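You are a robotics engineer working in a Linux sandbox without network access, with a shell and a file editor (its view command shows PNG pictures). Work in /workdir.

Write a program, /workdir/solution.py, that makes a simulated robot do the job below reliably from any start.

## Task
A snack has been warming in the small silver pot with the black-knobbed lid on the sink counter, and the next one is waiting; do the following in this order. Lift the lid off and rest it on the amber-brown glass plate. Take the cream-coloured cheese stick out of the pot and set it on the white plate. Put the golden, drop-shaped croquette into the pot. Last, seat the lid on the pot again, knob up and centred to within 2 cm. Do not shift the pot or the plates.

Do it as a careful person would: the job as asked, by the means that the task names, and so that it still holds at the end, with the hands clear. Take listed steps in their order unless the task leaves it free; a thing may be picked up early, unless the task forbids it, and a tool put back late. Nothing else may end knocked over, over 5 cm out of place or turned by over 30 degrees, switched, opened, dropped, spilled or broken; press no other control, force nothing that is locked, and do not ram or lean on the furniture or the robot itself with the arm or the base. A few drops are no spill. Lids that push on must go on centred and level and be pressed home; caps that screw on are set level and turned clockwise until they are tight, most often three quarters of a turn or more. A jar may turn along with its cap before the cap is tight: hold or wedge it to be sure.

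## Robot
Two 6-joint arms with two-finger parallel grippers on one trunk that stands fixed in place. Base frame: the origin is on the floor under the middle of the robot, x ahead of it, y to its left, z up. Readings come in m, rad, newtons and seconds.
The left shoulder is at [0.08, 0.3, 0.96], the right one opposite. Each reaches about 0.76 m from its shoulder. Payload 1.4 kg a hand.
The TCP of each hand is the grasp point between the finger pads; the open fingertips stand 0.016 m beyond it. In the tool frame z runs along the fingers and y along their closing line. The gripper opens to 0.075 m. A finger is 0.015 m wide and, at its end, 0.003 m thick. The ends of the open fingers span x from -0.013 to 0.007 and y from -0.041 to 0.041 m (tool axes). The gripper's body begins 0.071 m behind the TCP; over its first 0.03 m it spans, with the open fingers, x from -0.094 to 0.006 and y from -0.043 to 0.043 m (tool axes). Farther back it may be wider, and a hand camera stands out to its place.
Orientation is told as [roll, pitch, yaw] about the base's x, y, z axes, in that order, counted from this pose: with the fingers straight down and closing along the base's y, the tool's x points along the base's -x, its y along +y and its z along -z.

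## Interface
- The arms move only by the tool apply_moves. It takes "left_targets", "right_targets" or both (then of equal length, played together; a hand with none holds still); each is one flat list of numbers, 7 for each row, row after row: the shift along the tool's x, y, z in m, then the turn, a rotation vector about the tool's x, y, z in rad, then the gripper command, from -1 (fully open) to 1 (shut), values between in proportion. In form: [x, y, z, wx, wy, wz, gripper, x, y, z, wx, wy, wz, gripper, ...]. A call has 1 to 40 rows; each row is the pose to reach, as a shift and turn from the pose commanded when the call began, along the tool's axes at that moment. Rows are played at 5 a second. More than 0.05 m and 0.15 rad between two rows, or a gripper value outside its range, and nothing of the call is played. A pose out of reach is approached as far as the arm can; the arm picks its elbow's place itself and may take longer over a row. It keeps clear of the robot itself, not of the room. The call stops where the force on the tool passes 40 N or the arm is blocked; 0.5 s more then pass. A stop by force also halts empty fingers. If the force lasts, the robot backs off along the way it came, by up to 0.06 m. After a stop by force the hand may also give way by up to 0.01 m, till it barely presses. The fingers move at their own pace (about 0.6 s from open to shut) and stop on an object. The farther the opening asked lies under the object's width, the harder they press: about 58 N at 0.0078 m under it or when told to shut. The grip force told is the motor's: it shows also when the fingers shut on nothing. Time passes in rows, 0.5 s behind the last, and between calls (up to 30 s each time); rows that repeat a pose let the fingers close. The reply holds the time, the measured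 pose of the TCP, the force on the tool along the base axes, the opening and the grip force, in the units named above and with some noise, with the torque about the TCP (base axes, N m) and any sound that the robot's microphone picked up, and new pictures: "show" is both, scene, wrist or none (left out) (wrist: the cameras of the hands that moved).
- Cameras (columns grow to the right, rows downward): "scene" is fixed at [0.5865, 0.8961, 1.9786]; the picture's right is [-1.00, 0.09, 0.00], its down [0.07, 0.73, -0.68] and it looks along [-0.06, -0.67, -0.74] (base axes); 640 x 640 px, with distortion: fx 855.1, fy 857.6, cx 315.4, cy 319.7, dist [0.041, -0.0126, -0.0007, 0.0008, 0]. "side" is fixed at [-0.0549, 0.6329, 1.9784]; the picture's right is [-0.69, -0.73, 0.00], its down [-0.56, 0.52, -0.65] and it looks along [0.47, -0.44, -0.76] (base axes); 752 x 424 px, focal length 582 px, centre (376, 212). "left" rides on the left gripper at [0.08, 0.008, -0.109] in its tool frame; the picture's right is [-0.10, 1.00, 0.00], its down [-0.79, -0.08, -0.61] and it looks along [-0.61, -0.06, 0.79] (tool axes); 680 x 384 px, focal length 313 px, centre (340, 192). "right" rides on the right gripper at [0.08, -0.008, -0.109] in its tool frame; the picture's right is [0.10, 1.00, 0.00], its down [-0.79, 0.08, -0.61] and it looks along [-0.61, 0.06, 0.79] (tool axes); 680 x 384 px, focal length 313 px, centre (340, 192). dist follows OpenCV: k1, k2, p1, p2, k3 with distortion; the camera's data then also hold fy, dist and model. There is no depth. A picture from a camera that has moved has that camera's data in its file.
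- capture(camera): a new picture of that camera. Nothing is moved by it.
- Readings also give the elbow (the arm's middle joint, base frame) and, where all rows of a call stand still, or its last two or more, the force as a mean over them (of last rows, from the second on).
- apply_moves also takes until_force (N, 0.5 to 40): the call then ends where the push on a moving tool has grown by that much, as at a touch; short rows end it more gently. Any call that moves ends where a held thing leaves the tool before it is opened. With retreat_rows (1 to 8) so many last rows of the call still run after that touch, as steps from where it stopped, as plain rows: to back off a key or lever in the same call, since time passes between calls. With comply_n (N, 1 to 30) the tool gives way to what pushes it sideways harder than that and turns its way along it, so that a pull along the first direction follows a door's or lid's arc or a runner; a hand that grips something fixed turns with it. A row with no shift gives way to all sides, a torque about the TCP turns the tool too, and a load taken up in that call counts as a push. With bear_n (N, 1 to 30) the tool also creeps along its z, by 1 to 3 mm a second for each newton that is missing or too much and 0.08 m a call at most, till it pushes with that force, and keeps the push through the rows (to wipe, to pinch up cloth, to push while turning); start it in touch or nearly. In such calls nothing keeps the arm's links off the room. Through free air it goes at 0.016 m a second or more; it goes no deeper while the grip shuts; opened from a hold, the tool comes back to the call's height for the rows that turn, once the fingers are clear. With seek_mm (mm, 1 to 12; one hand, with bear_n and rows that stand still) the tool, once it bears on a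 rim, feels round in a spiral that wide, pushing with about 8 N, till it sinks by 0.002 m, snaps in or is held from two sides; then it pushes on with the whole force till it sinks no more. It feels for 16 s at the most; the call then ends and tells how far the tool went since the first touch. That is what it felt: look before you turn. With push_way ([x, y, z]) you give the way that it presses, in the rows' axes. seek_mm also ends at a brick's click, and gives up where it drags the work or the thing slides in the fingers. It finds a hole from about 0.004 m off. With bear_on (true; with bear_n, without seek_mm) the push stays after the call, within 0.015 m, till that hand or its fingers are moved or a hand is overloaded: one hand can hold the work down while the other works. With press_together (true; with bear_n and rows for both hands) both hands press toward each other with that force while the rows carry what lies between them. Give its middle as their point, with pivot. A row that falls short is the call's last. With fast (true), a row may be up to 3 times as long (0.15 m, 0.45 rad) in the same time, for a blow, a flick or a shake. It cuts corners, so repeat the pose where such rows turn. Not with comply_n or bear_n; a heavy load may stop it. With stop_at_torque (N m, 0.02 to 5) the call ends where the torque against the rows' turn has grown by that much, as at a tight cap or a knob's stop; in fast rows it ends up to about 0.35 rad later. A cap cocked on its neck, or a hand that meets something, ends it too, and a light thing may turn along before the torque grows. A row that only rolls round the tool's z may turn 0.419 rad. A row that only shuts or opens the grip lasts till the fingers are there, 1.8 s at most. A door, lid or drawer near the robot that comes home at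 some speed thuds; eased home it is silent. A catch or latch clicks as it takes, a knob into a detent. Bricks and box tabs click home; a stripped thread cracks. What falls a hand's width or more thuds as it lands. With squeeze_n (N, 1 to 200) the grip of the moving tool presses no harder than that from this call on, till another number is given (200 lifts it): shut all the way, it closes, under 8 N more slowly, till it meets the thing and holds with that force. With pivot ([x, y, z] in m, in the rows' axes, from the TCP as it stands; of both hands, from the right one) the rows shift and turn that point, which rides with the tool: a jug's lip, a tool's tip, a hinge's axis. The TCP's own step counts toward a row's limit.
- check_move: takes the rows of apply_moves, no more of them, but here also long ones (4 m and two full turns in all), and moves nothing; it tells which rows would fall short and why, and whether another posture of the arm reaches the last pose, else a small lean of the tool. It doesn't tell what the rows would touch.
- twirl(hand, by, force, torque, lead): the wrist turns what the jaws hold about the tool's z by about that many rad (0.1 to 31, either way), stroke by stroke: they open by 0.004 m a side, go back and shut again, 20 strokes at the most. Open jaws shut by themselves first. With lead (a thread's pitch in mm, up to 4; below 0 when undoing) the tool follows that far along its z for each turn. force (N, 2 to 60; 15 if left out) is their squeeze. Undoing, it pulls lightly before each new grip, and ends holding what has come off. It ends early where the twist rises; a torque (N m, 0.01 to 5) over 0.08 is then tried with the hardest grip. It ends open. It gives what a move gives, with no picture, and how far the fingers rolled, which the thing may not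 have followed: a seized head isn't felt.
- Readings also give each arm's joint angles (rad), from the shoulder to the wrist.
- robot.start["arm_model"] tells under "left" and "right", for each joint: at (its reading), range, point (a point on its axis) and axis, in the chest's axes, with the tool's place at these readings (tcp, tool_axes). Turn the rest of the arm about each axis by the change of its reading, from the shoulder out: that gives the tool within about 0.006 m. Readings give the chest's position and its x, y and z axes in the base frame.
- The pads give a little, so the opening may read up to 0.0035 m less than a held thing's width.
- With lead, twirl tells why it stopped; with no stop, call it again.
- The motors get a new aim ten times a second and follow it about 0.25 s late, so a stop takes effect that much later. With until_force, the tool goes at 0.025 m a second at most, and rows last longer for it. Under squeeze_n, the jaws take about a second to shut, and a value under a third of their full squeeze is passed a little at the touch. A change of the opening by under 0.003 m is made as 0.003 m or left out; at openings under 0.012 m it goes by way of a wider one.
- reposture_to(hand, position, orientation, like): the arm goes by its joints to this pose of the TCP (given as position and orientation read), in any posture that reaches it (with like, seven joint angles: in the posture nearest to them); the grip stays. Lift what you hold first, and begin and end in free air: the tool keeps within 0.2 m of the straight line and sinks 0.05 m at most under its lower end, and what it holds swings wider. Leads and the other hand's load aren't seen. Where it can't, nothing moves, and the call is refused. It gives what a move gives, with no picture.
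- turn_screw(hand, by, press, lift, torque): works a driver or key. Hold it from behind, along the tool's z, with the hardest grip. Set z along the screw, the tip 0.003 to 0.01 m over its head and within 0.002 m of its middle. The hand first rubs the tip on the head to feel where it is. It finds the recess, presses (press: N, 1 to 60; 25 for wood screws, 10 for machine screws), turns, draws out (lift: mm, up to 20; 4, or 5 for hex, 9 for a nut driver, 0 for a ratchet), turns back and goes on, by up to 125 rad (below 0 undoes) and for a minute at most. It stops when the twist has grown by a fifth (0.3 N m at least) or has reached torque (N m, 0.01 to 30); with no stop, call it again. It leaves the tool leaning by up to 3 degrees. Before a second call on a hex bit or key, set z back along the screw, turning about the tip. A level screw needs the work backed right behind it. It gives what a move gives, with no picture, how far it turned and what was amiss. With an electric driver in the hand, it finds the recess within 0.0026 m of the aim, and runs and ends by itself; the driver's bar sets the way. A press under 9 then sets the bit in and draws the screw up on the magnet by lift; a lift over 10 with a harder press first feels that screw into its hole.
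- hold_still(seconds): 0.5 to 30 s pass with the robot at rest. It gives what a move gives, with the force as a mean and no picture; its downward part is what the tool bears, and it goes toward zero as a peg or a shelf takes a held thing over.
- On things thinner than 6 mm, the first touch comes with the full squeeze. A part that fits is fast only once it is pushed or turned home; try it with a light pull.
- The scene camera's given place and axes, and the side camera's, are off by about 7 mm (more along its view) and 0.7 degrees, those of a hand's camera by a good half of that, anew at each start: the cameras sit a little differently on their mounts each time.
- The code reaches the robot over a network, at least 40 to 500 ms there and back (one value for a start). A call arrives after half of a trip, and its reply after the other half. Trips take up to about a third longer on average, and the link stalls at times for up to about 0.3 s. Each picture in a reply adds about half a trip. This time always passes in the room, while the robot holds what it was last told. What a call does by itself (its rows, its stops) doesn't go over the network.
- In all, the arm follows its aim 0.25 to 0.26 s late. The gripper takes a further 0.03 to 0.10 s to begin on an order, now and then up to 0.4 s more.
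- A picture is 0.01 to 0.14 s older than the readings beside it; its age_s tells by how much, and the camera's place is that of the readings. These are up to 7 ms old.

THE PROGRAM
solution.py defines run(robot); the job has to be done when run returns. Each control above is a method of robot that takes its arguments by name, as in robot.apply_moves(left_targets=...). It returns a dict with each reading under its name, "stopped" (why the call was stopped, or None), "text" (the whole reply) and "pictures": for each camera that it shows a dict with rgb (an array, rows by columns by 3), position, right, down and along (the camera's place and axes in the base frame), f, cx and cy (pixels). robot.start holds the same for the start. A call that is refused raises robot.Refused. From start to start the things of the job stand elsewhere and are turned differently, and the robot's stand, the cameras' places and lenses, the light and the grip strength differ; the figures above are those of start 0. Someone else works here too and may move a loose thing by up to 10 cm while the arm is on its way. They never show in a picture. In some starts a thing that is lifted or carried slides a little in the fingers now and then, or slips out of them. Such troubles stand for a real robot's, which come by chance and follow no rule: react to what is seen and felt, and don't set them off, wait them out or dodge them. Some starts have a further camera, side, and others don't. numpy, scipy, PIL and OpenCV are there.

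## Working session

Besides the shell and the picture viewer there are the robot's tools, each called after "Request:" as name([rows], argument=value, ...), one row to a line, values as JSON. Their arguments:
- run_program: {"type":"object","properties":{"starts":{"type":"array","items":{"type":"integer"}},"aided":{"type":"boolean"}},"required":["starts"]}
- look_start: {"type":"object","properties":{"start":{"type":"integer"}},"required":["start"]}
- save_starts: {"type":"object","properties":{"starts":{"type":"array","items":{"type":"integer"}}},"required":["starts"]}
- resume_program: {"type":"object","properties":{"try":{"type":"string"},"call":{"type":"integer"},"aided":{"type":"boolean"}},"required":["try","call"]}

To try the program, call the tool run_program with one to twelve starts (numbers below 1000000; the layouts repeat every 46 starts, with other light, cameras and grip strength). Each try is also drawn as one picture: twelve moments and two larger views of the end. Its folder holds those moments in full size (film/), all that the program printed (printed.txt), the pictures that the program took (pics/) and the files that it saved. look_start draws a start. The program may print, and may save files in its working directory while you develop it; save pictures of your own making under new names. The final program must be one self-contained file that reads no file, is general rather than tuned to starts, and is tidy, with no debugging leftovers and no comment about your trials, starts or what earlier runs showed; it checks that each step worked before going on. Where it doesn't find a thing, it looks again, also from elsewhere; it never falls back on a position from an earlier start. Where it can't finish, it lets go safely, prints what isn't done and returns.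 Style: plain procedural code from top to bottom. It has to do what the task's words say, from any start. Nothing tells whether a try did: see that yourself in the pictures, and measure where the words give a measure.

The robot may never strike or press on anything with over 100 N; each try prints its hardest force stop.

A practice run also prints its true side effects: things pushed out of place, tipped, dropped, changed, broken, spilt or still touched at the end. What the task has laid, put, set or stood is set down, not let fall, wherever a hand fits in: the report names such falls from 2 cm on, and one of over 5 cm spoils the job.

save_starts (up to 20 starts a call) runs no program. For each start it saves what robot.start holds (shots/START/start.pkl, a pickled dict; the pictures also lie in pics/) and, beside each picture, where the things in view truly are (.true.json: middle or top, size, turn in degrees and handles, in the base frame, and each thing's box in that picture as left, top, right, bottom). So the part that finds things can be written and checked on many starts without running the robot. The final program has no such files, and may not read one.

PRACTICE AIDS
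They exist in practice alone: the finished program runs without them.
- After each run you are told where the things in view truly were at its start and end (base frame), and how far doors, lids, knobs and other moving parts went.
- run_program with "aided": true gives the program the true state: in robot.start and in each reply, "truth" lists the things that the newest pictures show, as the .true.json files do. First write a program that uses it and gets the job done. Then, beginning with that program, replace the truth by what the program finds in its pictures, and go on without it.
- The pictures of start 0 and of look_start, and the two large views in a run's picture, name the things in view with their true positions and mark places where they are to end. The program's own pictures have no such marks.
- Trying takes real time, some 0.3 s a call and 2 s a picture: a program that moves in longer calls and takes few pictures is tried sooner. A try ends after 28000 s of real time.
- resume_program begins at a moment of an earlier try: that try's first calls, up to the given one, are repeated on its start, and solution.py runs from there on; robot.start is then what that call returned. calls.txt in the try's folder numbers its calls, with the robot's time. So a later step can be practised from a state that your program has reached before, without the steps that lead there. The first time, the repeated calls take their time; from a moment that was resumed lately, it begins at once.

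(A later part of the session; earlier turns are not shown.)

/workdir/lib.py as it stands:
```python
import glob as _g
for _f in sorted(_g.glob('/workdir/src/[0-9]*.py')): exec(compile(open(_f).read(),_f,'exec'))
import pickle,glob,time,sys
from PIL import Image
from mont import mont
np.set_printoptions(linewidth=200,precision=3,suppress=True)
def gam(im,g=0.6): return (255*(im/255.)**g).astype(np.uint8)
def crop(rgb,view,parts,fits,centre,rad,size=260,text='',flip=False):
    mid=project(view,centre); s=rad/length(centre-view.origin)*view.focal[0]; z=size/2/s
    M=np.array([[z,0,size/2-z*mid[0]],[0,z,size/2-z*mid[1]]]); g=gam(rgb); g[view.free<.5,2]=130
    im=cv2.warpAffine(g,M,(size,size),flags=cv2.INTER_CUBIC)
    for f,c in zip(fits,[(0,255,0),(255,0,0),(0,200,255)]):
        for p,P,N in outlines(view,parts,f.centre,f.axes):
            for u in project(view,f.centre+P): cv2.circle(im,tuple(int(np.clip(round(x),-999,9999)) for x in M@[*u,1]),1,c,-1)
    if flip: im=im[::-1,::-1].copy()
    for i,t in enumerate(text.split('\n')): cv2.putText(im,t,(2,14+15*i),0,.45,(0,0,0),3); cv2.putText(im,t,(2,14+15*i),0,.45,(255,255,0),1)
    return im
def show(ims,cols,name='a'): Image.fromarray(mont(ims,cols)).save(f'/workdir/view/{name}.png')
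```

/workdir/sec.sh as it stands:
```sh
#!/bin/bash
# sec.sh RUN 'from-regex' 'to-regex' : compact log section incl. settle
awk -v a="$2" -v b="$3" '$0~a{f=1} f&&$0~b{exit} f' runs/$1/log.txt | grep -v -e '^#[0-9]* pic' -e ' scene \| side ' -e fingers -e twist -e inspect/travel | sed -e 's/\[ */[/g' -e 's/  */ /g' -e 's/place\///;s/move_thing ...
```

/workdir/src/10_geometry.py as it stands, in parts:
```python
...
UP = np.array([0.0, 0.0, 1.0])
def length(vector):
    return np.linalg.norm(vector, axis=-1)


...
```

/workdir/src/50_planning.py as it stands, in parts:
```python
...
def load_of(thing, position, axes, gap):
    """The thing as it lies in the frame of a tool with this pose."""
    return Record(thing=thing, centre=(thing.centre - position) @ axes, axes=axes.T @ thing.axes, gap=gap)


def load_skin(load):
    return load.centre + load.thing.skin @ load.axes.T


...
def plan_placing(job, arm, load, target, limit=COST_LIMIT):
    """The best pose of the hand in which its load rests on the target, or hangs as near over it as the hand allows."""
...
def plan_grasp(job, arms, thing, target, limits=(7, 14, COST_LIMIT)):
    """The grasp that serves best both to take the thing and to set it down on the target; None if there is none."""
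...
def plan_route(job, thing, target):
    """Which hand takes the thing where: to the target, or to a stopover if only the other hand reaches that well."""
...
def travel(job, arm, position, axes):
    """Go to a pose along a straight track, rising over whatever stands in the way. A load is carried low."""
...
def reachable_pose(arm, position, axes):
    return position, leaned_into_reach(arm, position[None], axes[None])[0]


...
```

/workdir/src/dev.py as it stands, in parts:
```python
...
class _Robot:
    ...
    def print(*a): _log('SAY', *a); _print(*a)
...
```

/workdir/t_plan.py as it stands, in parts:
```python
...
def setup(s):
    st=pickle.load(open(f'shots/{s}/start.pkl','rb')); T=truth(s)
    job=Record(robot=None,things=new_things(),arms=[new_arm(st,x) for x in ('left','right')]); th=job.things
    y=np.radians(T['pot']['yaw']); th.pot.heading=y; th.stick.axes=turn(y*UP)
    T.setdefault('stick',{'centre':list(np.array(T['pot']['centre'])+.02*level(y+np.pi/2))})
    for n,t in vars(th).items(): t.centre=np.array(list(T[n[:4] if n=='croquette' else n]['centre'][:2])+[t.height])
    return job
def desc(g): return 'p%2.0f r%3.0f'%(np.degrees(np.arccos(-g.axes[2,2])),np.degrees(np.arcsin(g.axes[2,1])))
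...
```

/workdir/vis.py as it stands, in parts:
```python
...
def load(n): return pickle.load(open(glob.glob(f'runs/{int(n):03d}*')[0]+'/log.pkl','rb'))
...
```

View /workdir/view/a.png

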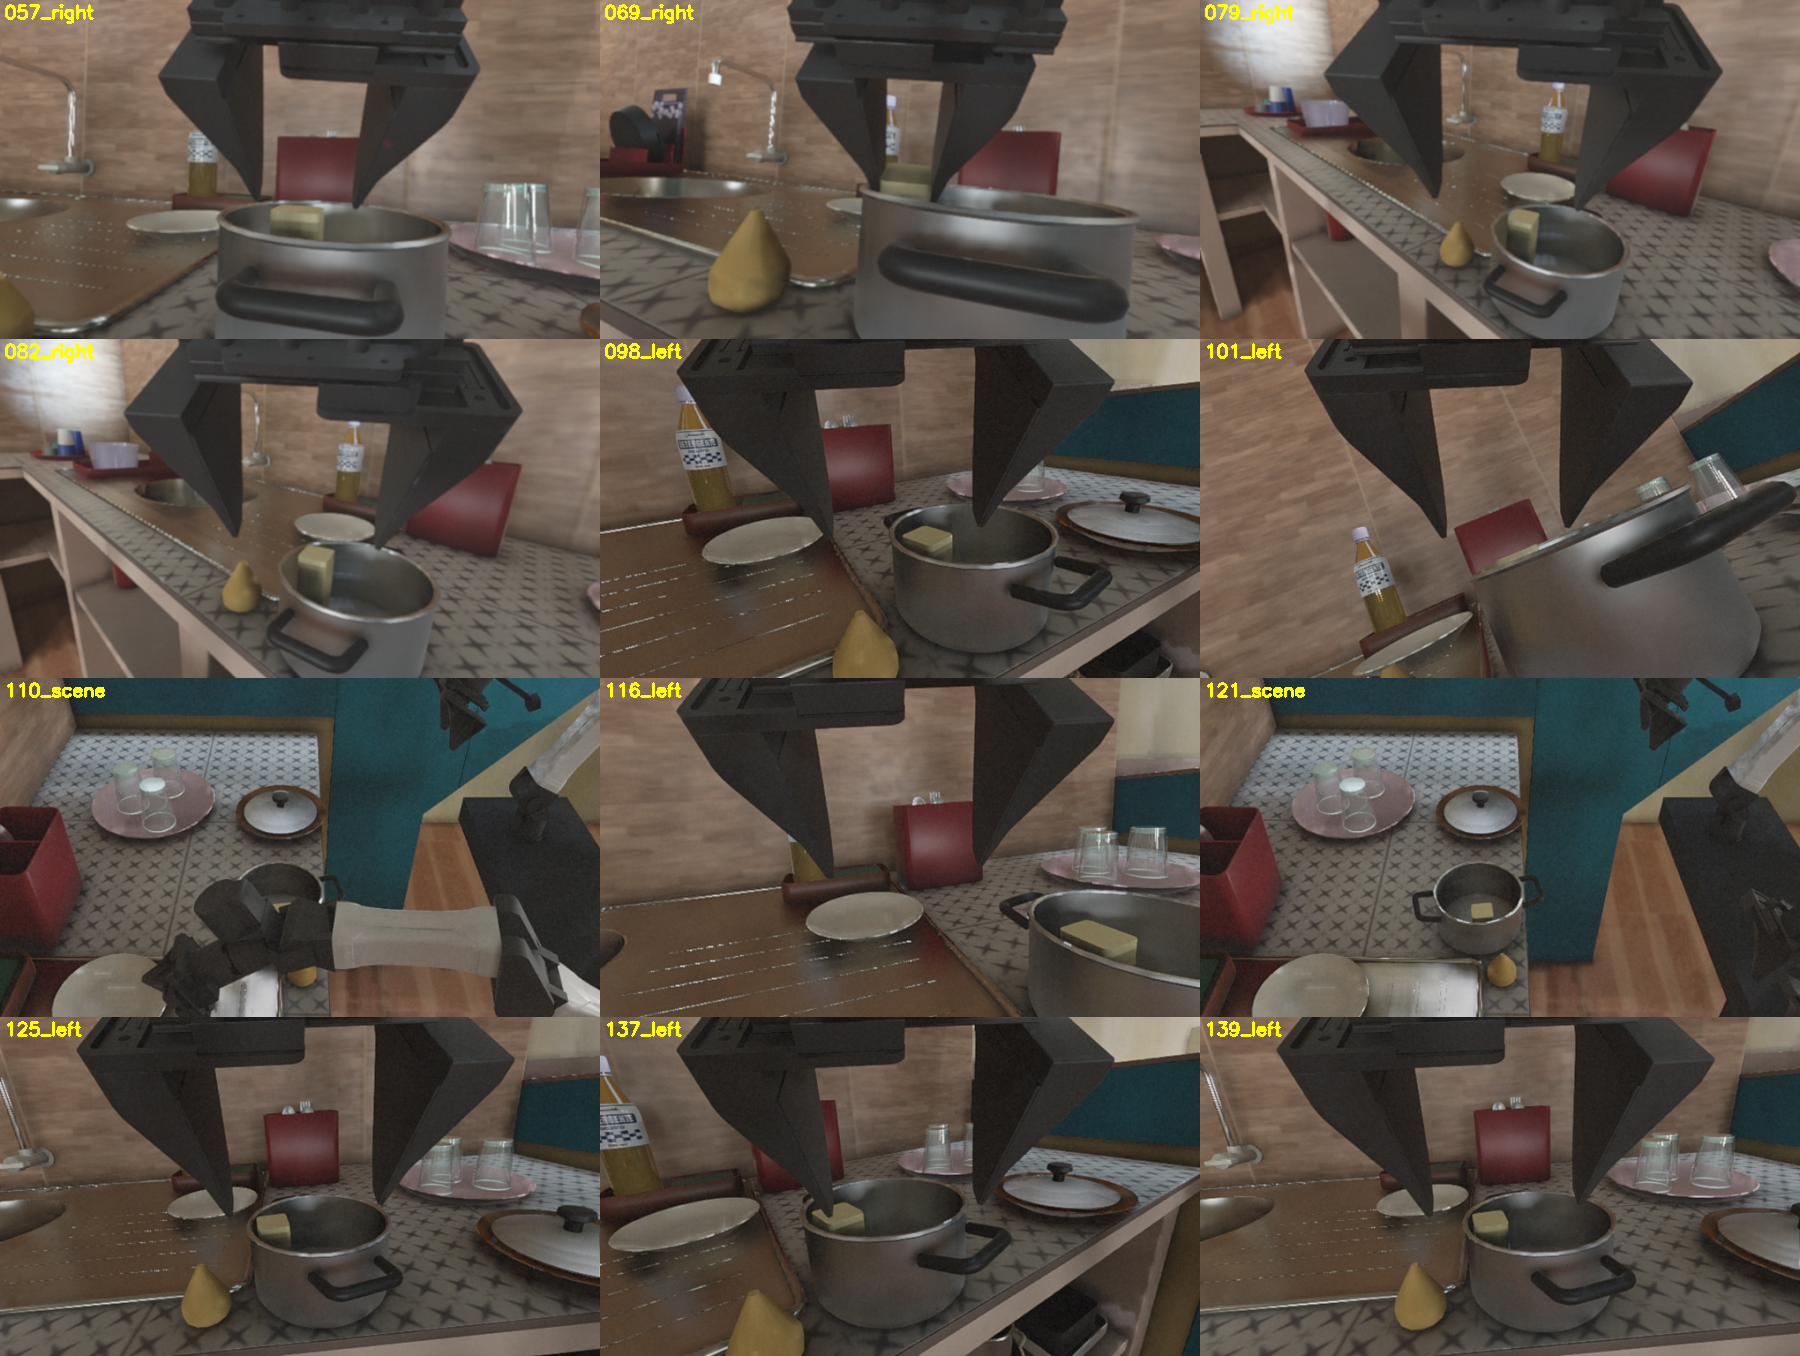

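```bash
cd /workdir && sed -n 56,72p runs/023_start45/calls.txt; ./sec.sh 024_start45 'plan cheese' 'SAY' | tail -26; cat > t_x.py <<'EOF'
from t_plan import *
import t_plan, lib
job=setup(1); th=job.things
for n,c in dict(pot=(.63,-.038),stick=(.63,-.018),amber=(.59,-.27),lid=(.59,-.27),white=(.828,.182),croquette=(.556,.133)).items(): getattr(th,n).centre[:2]=c
th.lid.centre[2]=.937; th.pot.heading=0; th.stick.axes=np.eye(3)
arm,b=plan_route(job,th.stick,th.white); g=plan_grasp(job,[arm],th.stick,b); print(arm.side,b.centre,g.cost,desc(g),g.position)
arm.load=load_of(th.stick,g.position,g.axes,.028); arm.gap=.028; arm.opening=0; arm.goal=arm.command=(g.position+.026*UP,g.axes)
p=plan_placing(job,arm,arm.load,b)
def play(job,arm,P,A,**k):
    for a,r in zip(P,A): print(a,'foot over rim %.0f'%(1000*((a+load_skin(arm.load)@r.T)[:,2].min()-.995)),'radial %.0f'%(1000*length((a+r@arm.load.centre-th.pot.centre)[:2])))
lib.play=play
travel(job,arm,*reachable_pose(arm,p.position+.028*UP,p.axes))
EOF
OMP_NUM_THREADS=1 python t_x.py
```

```text
56 105.0 s apply_moves
57 106.6 s apply_moves
58 108.0 s apply_moves
59 109.5 s apply_moves
60 111.3 s apply_moves
61 114.8 s apply_moves
62 117.2 s apply_moves
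63 117.5 s capture
64 128.6 s apply_moves
65 128.9 s capture
66 146.9 s apply_moves
67 150.5 s apply_moves
68 150.8 s capture
69 153.1 s apply_moves
70 153.4 s capture
71 154.2 s capture
72 154.8 s capture
#48 t=88 r pick/settle 3 at [0.6219 -0.0129 0.99 ] pitch 52 miss [1. 0.7 -2.4] lead [-0.3 -0.6 -2.1] gap 0.051 0.0
#49 t=89 r pick/settle 3 at [0.6217 -0.0125 0.9903] pitch 52 miss [0.8 1.1 -2.1] lead [-0.7 -0.9 -1.1] gap 0.051 0.1
#50 t=90 r pick/settle 3 at [0.6217 -0.0128 0.9903] pitch 52 miss [0.8 0.8 -2.1] lead [-1. -1.4 -0.2] gap 0.051 0.0
#51 t=92 r pick/settle 3 at [0.6214 -0.0134 0.9902] pitch 52 miss [0.5 0.2 -2.2] lead [-1.4 -1.7 0.6] gap 0.051 0.1
 TRUE stick [0.63, -0.015, 0.962] tilt 1 yaw -85.0 
#52 t=96 r pick/set_opening 10 at [0.6197 -0.0148 0.9907] pitch 52 miss [-1.1 -1.1 -1.7] lead [-1.4 -1.7 0.6] gap 0.0272 4.5
 TRUE stick [0.627, -0.018, 0.985] tilt 1 yaw -85.0 
#53 t=98 r pick/shift_straight 5 at [0.6175 -0.0166 1.0143] pitch 51 miss [-2.2 -1.7 -2.5] gap 0.0272 4.4
 TRUE stick [0.563, 0.053, 0.967] tilt 2 yaw -72.0 
#54 t=102 r deliver/travel 17 at [0.5525 0.0558 0.9976] pitch 50 miss [-1. -1.8 -13.3] gap 0.0272 4.6
 find33 pic17 right other 0.68/- [0.5578 0.0587 0.9736] axis [0.01 -0.01 1. ] r0.01
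 TRUE stick [0.564, 0.052, 0.983] tilt 2 yaw -71.0 
#56 t=104 r deliver/travel 2 at [0.5526 0.055 1.0115] pitch 50 miss [-2. -2.3 1.9] gap 0.0272 4.5
 TRUE stick [0.566, 0.054, 0.958] tilt 2 yaw -70.0 
#57 t=105 r lower/shift_straight 4 at [0.5556 0.0571 0.9877] pitch 50 miss [1.1 -0.2 -2.9] gap 0.0272 4.1
 TRUE stick [0.567, 0.055, 0.958] tilt 2 yaw -70.0 
#58 t=107 r lower/settle 3 at [0.5562 0.0573 0.9873] pitch 51 miss [1.5 0. 4.7] lead [-0.5 0.1 1.8] gap 0.0272 4.5
 TRUE stick [0.567, 0.055, 0.958] tilt 1 yaw -70.0 
#59 t=108 r lower/settle 3 at [0.5559 0.0575 0.9871] pitch 51 miss [1.2 0.2 4.5] lead [-1.1 0.1 -0.2] gap 0.0272 4.4
#60 t=110 r lower/settle 3 at [0.5558 0.0576 0.9867] pitch 51 miss [1. 0.2 4.1] lead [-1.6 -0. -2.1] gap 0.0272 4.2
 TRUE stick [0.567, 0.054, 0.958] tilt 1 yaw -70.0 
#61 t=111 r lower/settle 3 at [0.5548 0.0575 0.9864] pitch 52 miss [-0. 0.1 3.8] lead [-2. -0.1 -3.9] gap 0.0272 4.1
 TRUE stick [0.566, 0.055, 0.957] tilt 0 yaw -70.0 
#62 t=113 r let_go/set_opening 5 at [0.5552 0.0572 0.9856] pitch 52 miss [0.4 -0.2 3. ] lead [-2. -0.1 -3.9] gap 0.0372 0.1
#63 t=116 r let_go/withdraw/shift_straight 11 at [0.5185 0.0423 1.0362] pitch 51 miss [2.8 0.1 -8.8] gap 0.0372 0.0
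 find35 pic18 right stick 0.80/- [0.565 0.0572 0.9616] axis [-0.01 -0.01 1. ] yaw 20 r0.05 err [-1. 2.2 4.6]
right [0.545 0.06  0.92 ] 6.367929970160298 p52 r  4 [ 0.625 -0.019  0.988]
[ 0.625 -0.019  1.017] foot over rim -43 radial 20
[ 0.625 -0.019  1.024] foot over rim -36 radial 20
[ 0.625 -0.019  1.035] foot over rim -25 radial 21
[ 0.625 -0.019  1.049] foot over rim -11 radial 21
[ 0.625 -0.019  1.066] foot over rim 6 radial 22
[ 0.625 -0.019  1.085] foot over rim 25 radial 22
[ 0.616 -0.011  1.094] foot over rim 34 radial 31
[0.6   0.003 1.093] foot over rim 33 radial 50
[0.583 0.018 1.092] foot over rim 32 radial 72
[0.566 0.034 1.092] foot over rim 32 radial 95
[0.55  0.049 1.092] foot over rim 32 radial 117
[0.541 0.057 1.083] foot over rim 24 radial 130
[0.541 0.057 1.064] foot over rim 4 radial 130
[0.541 0.057 1.047] foot over rim -13 radial 130
[0.541 0.057 1.033] foot over rim -27 radial 130
[0.541 0.057 1.022] foot over rim -38 radial 130
[0.541 0.057 1.015] foot over rim -45 radial 130
[0.541 0.057 1.012] foot over rim -47 radial 130
```

```bash
cd /workdir && ls && wc -l src/* && cat build.sh
```

```text
build.sh
calib.pkl
calib.py
calib2.py
calib3.py
calib4.py
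calib_fits.pkl
d6.pkl
det1.pkl
det1.py
e1.py
ed.py
exp1.py
exp2.py
exp_lib.py
fingerfit.py
fingers.pkl
fric.py
hshape.py
kin.py
lg.sh
lib.py
mkdrop.py
mont.py
pics
pics.py
rawpics.py
refind.py
runs
sec.sh
sfm.pkl
sfm.py
sfmshow.py
shape.py
shots
show_truth.py
showlog.py
solution.py
src
src_old
start0
summ.py
t_col.py
t_finds.py
t_fing.py
t_fixed.py
t_geo.py
t_held.py
t_inpot.py
t_lat.py
t_plan.py
t_rub.py
t_score.py
t_shift.py
t_watch.py
t_x.py
view
vis.py
vproto.py
x_servo.py
z.py
zoom.py
   71 src/10_geometry.py
  103 src/20_shapes.py
  258 src/30_vision.py
  133 src/40_arms.py
  283 src/50_planning.py
  236 src/60_looking.py
  281 src/70_task.py
   77 src/dev.py
 1442 total
#!/bin/bash
cd /workdir; cat src/[0-9]*.py "$@" > solution.py; python -c "import ast;ast.parse(open('solution.py').read())" && wc -l solution.py
```

```bash
cd /workdir && cat src/70_task.py
```

```text
# -------------------------------------------------------------------------------------------------- task

ATTEMPTS = 8


def follow_load(arm):
    """Keep the held thing's pose up with the hand."""
    position, axes = true_pose(arm)
    arm.load.thing.centre, arm.load.thing.axes = position + axes @ arm.load.centre, axes @ arm.load.axes


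def holds(arm, thing):
    return 0.015 < arm.gap < 1.6 * thing.width


def still_there(job, arm, thing):
    """Measure the thing once more from just before it; if it barely shows over the pot's rim, go by the pot."""
    view, pot = hand_view(job, arm), job.things.pot
    offset = thing.centre - pot.centre
    by_pot = thing.snack and in_pot(job, thing.centre) and remeasure(job, view, pot)
    thing.centre = pot.centre + offset
    return remeasure(job, view, thing) or by_pot


def approach(job, arm, thing, target):
    """Bring the open fingers just before the thing, starting over if it has been moved meanwhile."""
    for again in range(4):
        before = thing.centre
        inspect(job, arm, thing)
        unmoved = again and length(thing.centre - before) < 0.01
        grasp = plan_grasp(job, [arm], thing, target)
        if not grasp:
            raise RuntimeError(f"no way to take the {thing.name} to the {target.name}")
        arm.opening = grasp.gap
        travel(job, arm, *reachable_pose(arm, grasp.position - 0.05 * grasp.axes[:, 2], grasp.axes))
        if still_there(job, arm, thing) or unmoved:
            return grasp
    raise RuntimeError(f"the {thing.name} does not stay in its place")


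def pick(job, arm, thing, target):
    """Take the thing in a way that suits the target."""
    grasp = approach(job, arm, thing, target)
    position = thing.centre + grasp.grip_at * thing.axes[:, 2] - grasp.axes @ PINCH
    shift_straight(job, arm, position + 0.002 * UP, grasp.axes)
    settle(job, arm, position)
    thing.handled, thing.taken_by, thing.slack = True, arm, np.maximum(thing.slack, [0.15, 0.15, 0])
    set_opening(job, arm, 0.0, 10, squeeze_n=thing.squeeze)
    if not holds(arm, thing):
        raise RuntimeError(f"the fingers did not close on the {thing.name}")
    arm.load = load_of(thing, *true_pose(arm), arm.gap)
    arm.load.centre[1] = -grasp.grip_at * arm.load.axes[1, 2]
    position, axes = true_pose(arm)
    slide = way_out(job, thing)
    arm.taken_at = position + slide, axes
    if slide.any():
        shift_straight(job, arm, *reachable_pose(arm, position + slide + 0.004 * UP, axes))
    shift_straight(job, arm, *reachable_pose(arm, position + slide + 0.026 * UP, axes))


def squeezed_parts(load):
    """The held thing's shape; that of a soft snack is flattened to the gap between the fingers."""
    if not load.thing.snack:
        return load.thing.parts
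    body, closing = load.thing.parts[0], load.axes[1]
    flatten = np.eye(3) - max(1 - load.gap / np.ptp(body.cloud @ closing), 0) * np.outer(closing, closing)
    return [Record(**{**vars(body), "cloud": body.cloud @ flatten})]


def check_load(job, arm, target):
    """See how the thing lies in the fingers now, since it may have slid, and what shows of the target beneath it."""
    thing = arm.load.thing
    if not holds(arm, thing):
        raise RuntimeError(f"the {thing.name} is no longer held properly")
    view = hand_view(job, arm)
    follow_load(arm)
    found = find(view, squeezed_parts(arm.load), thing.centre, (0.008, 0.02), [thing.axes], thing.slack)
    if found.score > LIKELY:
        thing.centre, thing.axes = found.centre, found.axes
        arm.load = load_of(thing, *true_pose(arm), arm.gap)
    if target.parts:
        view = without(view, silhouette(view, [thing.centre + thing.parts[0].cloud @ thing.axes.T]))
        found = seek(job, view, target, target.centre, (0.016, 0.008), target.upright)
        if found.score > SURE and length(found.centre - target.centre) < 0.018:
            target.centre = found.centre


def follow_target(job, arm, target, offsets):
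    """Go after the target if the other cameras see it elsewhere now. Returns whether they do."""
    views = []
    for camera, offset in offsets.items():
        views.append(still_view(job, arm, camera, offset))
        if seek(job, views[-1], target, target.centre, (0.003, 0.003), target.upright).score > GOOD:
            return False
    found = best_of(seek(job, view, target, target.centre, (0.13, 0.005), target.upright) for view in views)
    moved = found.score > SURE and length(found.centre - target.centre) > 0.01
    if moved:
        target.centre = found.centre
    return moved


def placing_on(job, arm, target):
    placing = plan_placing(job, arm, arm.load, target)
    if placing is None:
        raise RuntimeError(f"no way to set the {arm.load.thing.name} down as it is held")
    return placing


def lower(job, arm, position, axes):
    shift_straight(job, arm, *reachable_pose(arm, position + 0.009 * UP, axes))
    settle(job, arm, position + 0.001 * UP)


def rub_home(job, arm):
    """Bear lightly on the lid and circle it a little, so that its skirt drops into the pot's rim."""
    position, axes = arm.goal
    rows = np.arange(1, 27)
    radii = np.interp(rows, [0, 3, 14, 20, 24], [0, 0.004, 0.008, 0.008, 0])
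    depths = np.interp(rows, [24, 26], [0.005, 0])
    play(job, arm, position + radii[:, None] * level(rows * np.pi / 4) - np.outer(depths, UP),
         np.array([axes] * len(rows)))
    job.things.lid.seatings += 1


def let_go(job, arm):
    """Open the fingers as far as there is room, and take them away."""
    if arm.load:
        follow_load(arm)
    position, axes = true_pose(arm)
    openings = np.linspace(max(arm.opening, min(arm.gap + RELEASE_ROOM, OPEN)), OPEN, 8)
    room = clearance(job, arm, np.array([position] * 8), np.array([axes] * 8), openings, arm.load and arm.load.thing)
    arm.load = None
    set_opening(job, arm, openings[np.minimum.accumulate(room) > 0.015].max(initial=openings[0]), 5)
    withdraw(job, arm)


def place(job, arm, target, offsets):
    """Carry the load over the target, check that both are where they should be, and set it down."""
    for _ in range(3):
        placing = placing_on(job, arm, target)
        bottom = placing.position[2] + (load_skin(arm.load) @ placing.axes[2]).min()
        lift = max(target.centre[2] + target.brim + 0.023 - bottom, 0.028)
        travel(job, arm, *reachable_pose(arm, placing.position + lift * UP, placing.axes))
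        if not offsets or not follow_target(job, arm, target, offsets):
            break
    check_load(job, arm, target)
    placing = placing_on(job, arm, target)
    travel(job, arm, *reachable_pose(arm, placing.position + lift * UP, placing.axes))
    lower(job, arm, placing.position, placing.axes)
    if arm.load.thing is job.things.lid and target is job.things.pot:
        rub_home(job, arm)
    let_go(job, arm)


def still_holds(job, arm):
    """Shut the fingers anew after a stop. Returns whether the load is still between them."""
    set_opening(job, arm, 0.0, 6)
    return holds(arm, arm.load.thing)


def deliver(job, arm, target, offsets):
    """Place the load; go on with it if the robot stopped only because it shifted in the fingers."""
    try:
        place(job, arm, target, offsets)
    except RuntimeError as stop:
        if not (arm.load and "left the tool" in str(stop) and still_holds(job, arm)):
            raise
        place(job, arm, target, offsets)


def rests_on(job, thing, target):
    away, tilt = length((thing.centre - target.centre)[:2]), angle_between(thing.axes[:, 2], UP)
    bottom = thing.centre[2] + (thing.skin @ thing.axes[2]).min()
    if not thing.handled or thing.lost or bottom > target.centre[2] + target.brim + 0.008:
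        return False
    if thing.snack:
        return away < 0.055
    if target is not job.things.pot:
        return away < 0.03 and tilt < 0.2
    return away < 0.012 and tilt < (0.03 if thing.seatings < 3 else 0.12)


def take_turn(job, arm):
    """Only one hand is over the counter at a time."""
    for other in job.arms:
        if other is not arm:
            park(job, other)
    return arm


def check_outcome(job, arm, thing):
    """Look where the thing has come to rest after it left the hand."""
    pot = job.things.pot
    near_pot = length((thing.centre - pot.centre)[:2]) < 0.12
    if thing is job.things.croquette and near_pot and croquette_in_pot(job, arm):
        thing.centre, thing.lost = pot.centre + 0.022 * UP, False
    else:
        view = inspect(job, arm, thing)
        if under_lid(job, pot):
            found = seek(job, view, pot, pot.centre, (0.04, 0.012), pot.upright)
            if found.score > GOOD:
                pot.centre = found.centre
    thing.unchecked = False


def move_thing(job, thing, target):
    """One attempt to bring the thing to the target or to a stopover; it ends with a look at the result."""
    pot = job.things.pot
    locate(job, [target, thing])
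    if thing.unchecked:
        check_outcome(job, take_turn(job, thing.taken_by), thing)
        if rests_on(job, thing, target):
            return
    # The hands measure a little differently, so a target that the lid hides is left to the hand that saw it before.
    hidden = thing.handled and under_lid(job, target)
    arm, target = (thing.taken_by, target) if hidden else plan_route(job, thing, target)
    take_turn(job, arm)
    offsets = {}
    if target.parts and not hidden:
        inspect(job, arm, target)
        offsets = camera_offsets(job, arm, target)
    if target is not pot and not under_lid(job, pot) and length(thing.centre - pot.centre) < 0.17:
        inspect(job, arm, pot)
    pick(job, arm, thing, target)
    deliver(job, arm, target, offsets)
    check_outcome(job, arm, thing)


def recover(job, thing):
    """After a setback: put back what is still held, and get the hand clear."""
    thing.unchecked = thing.handled
    for arm in job.arms:
        if arm.load and still_holds(job, arm):
            position, axes = arm.taken_at
            travel(job, arm, *reachable_pose(arm, position + 0.02 * UP, axes))
            lower(job, arm, position, axes)
        elif arm.load:
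            follow_load(arm)
            thing.centre[2], arm.load = min(thing.centre[2], COUNTER + 0.04), None
        if not arm.parked:
            let_go(job, arm)


def do_step(job, thing, target):
    """Try until the thing is seen to rest on the target. Returns whether it does."""
    for _ in range(ATTEMPTS):
        try:
            move_thing(job, thing, target)
            if rests_on(job, thing, target):
                return True
            print(f"The {thing.name} has to be taken once more to get to its place.")
        except (RuntimeError, job.robot.Refused) as setback:
            print(f"Setback: {setback}.")
            for _ in range(3):
                try:
                    recover(job, thing)
                    break
                except (RuntimeError, job.robot.Refused) as setback:
                    print(f"Setback: {setback}.")
    return False


def run(robot):
    job = Record(robot=robot, things=new_things(), arms=[new_arm(robot.start, side) for side in ("left", "right")])
    things = job.things
    steps = [(things.lid, things.amber), (things.stick, things.white), (things.croquette, things.pot),
             (things.lid, things.pot)]
    try:
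        for arm in job.arms:
            raise_over_counter(job, arm)
        locate(job, [things.lid, things.amber, things.white, things.croquette])
        while steps and do_step(job, *steps[0]):
            steps.pop(0)
        for arm in job.arms:
            park(job, arm)
    except (RuntimeError, robot.Refused) as setback:
        print(f"Stopped: {setback}.")
    for thing, target in steps:
        print(f"Not done: the {thing.name} to the {target.name}.")
    if not steps:
        print("Done.")
```

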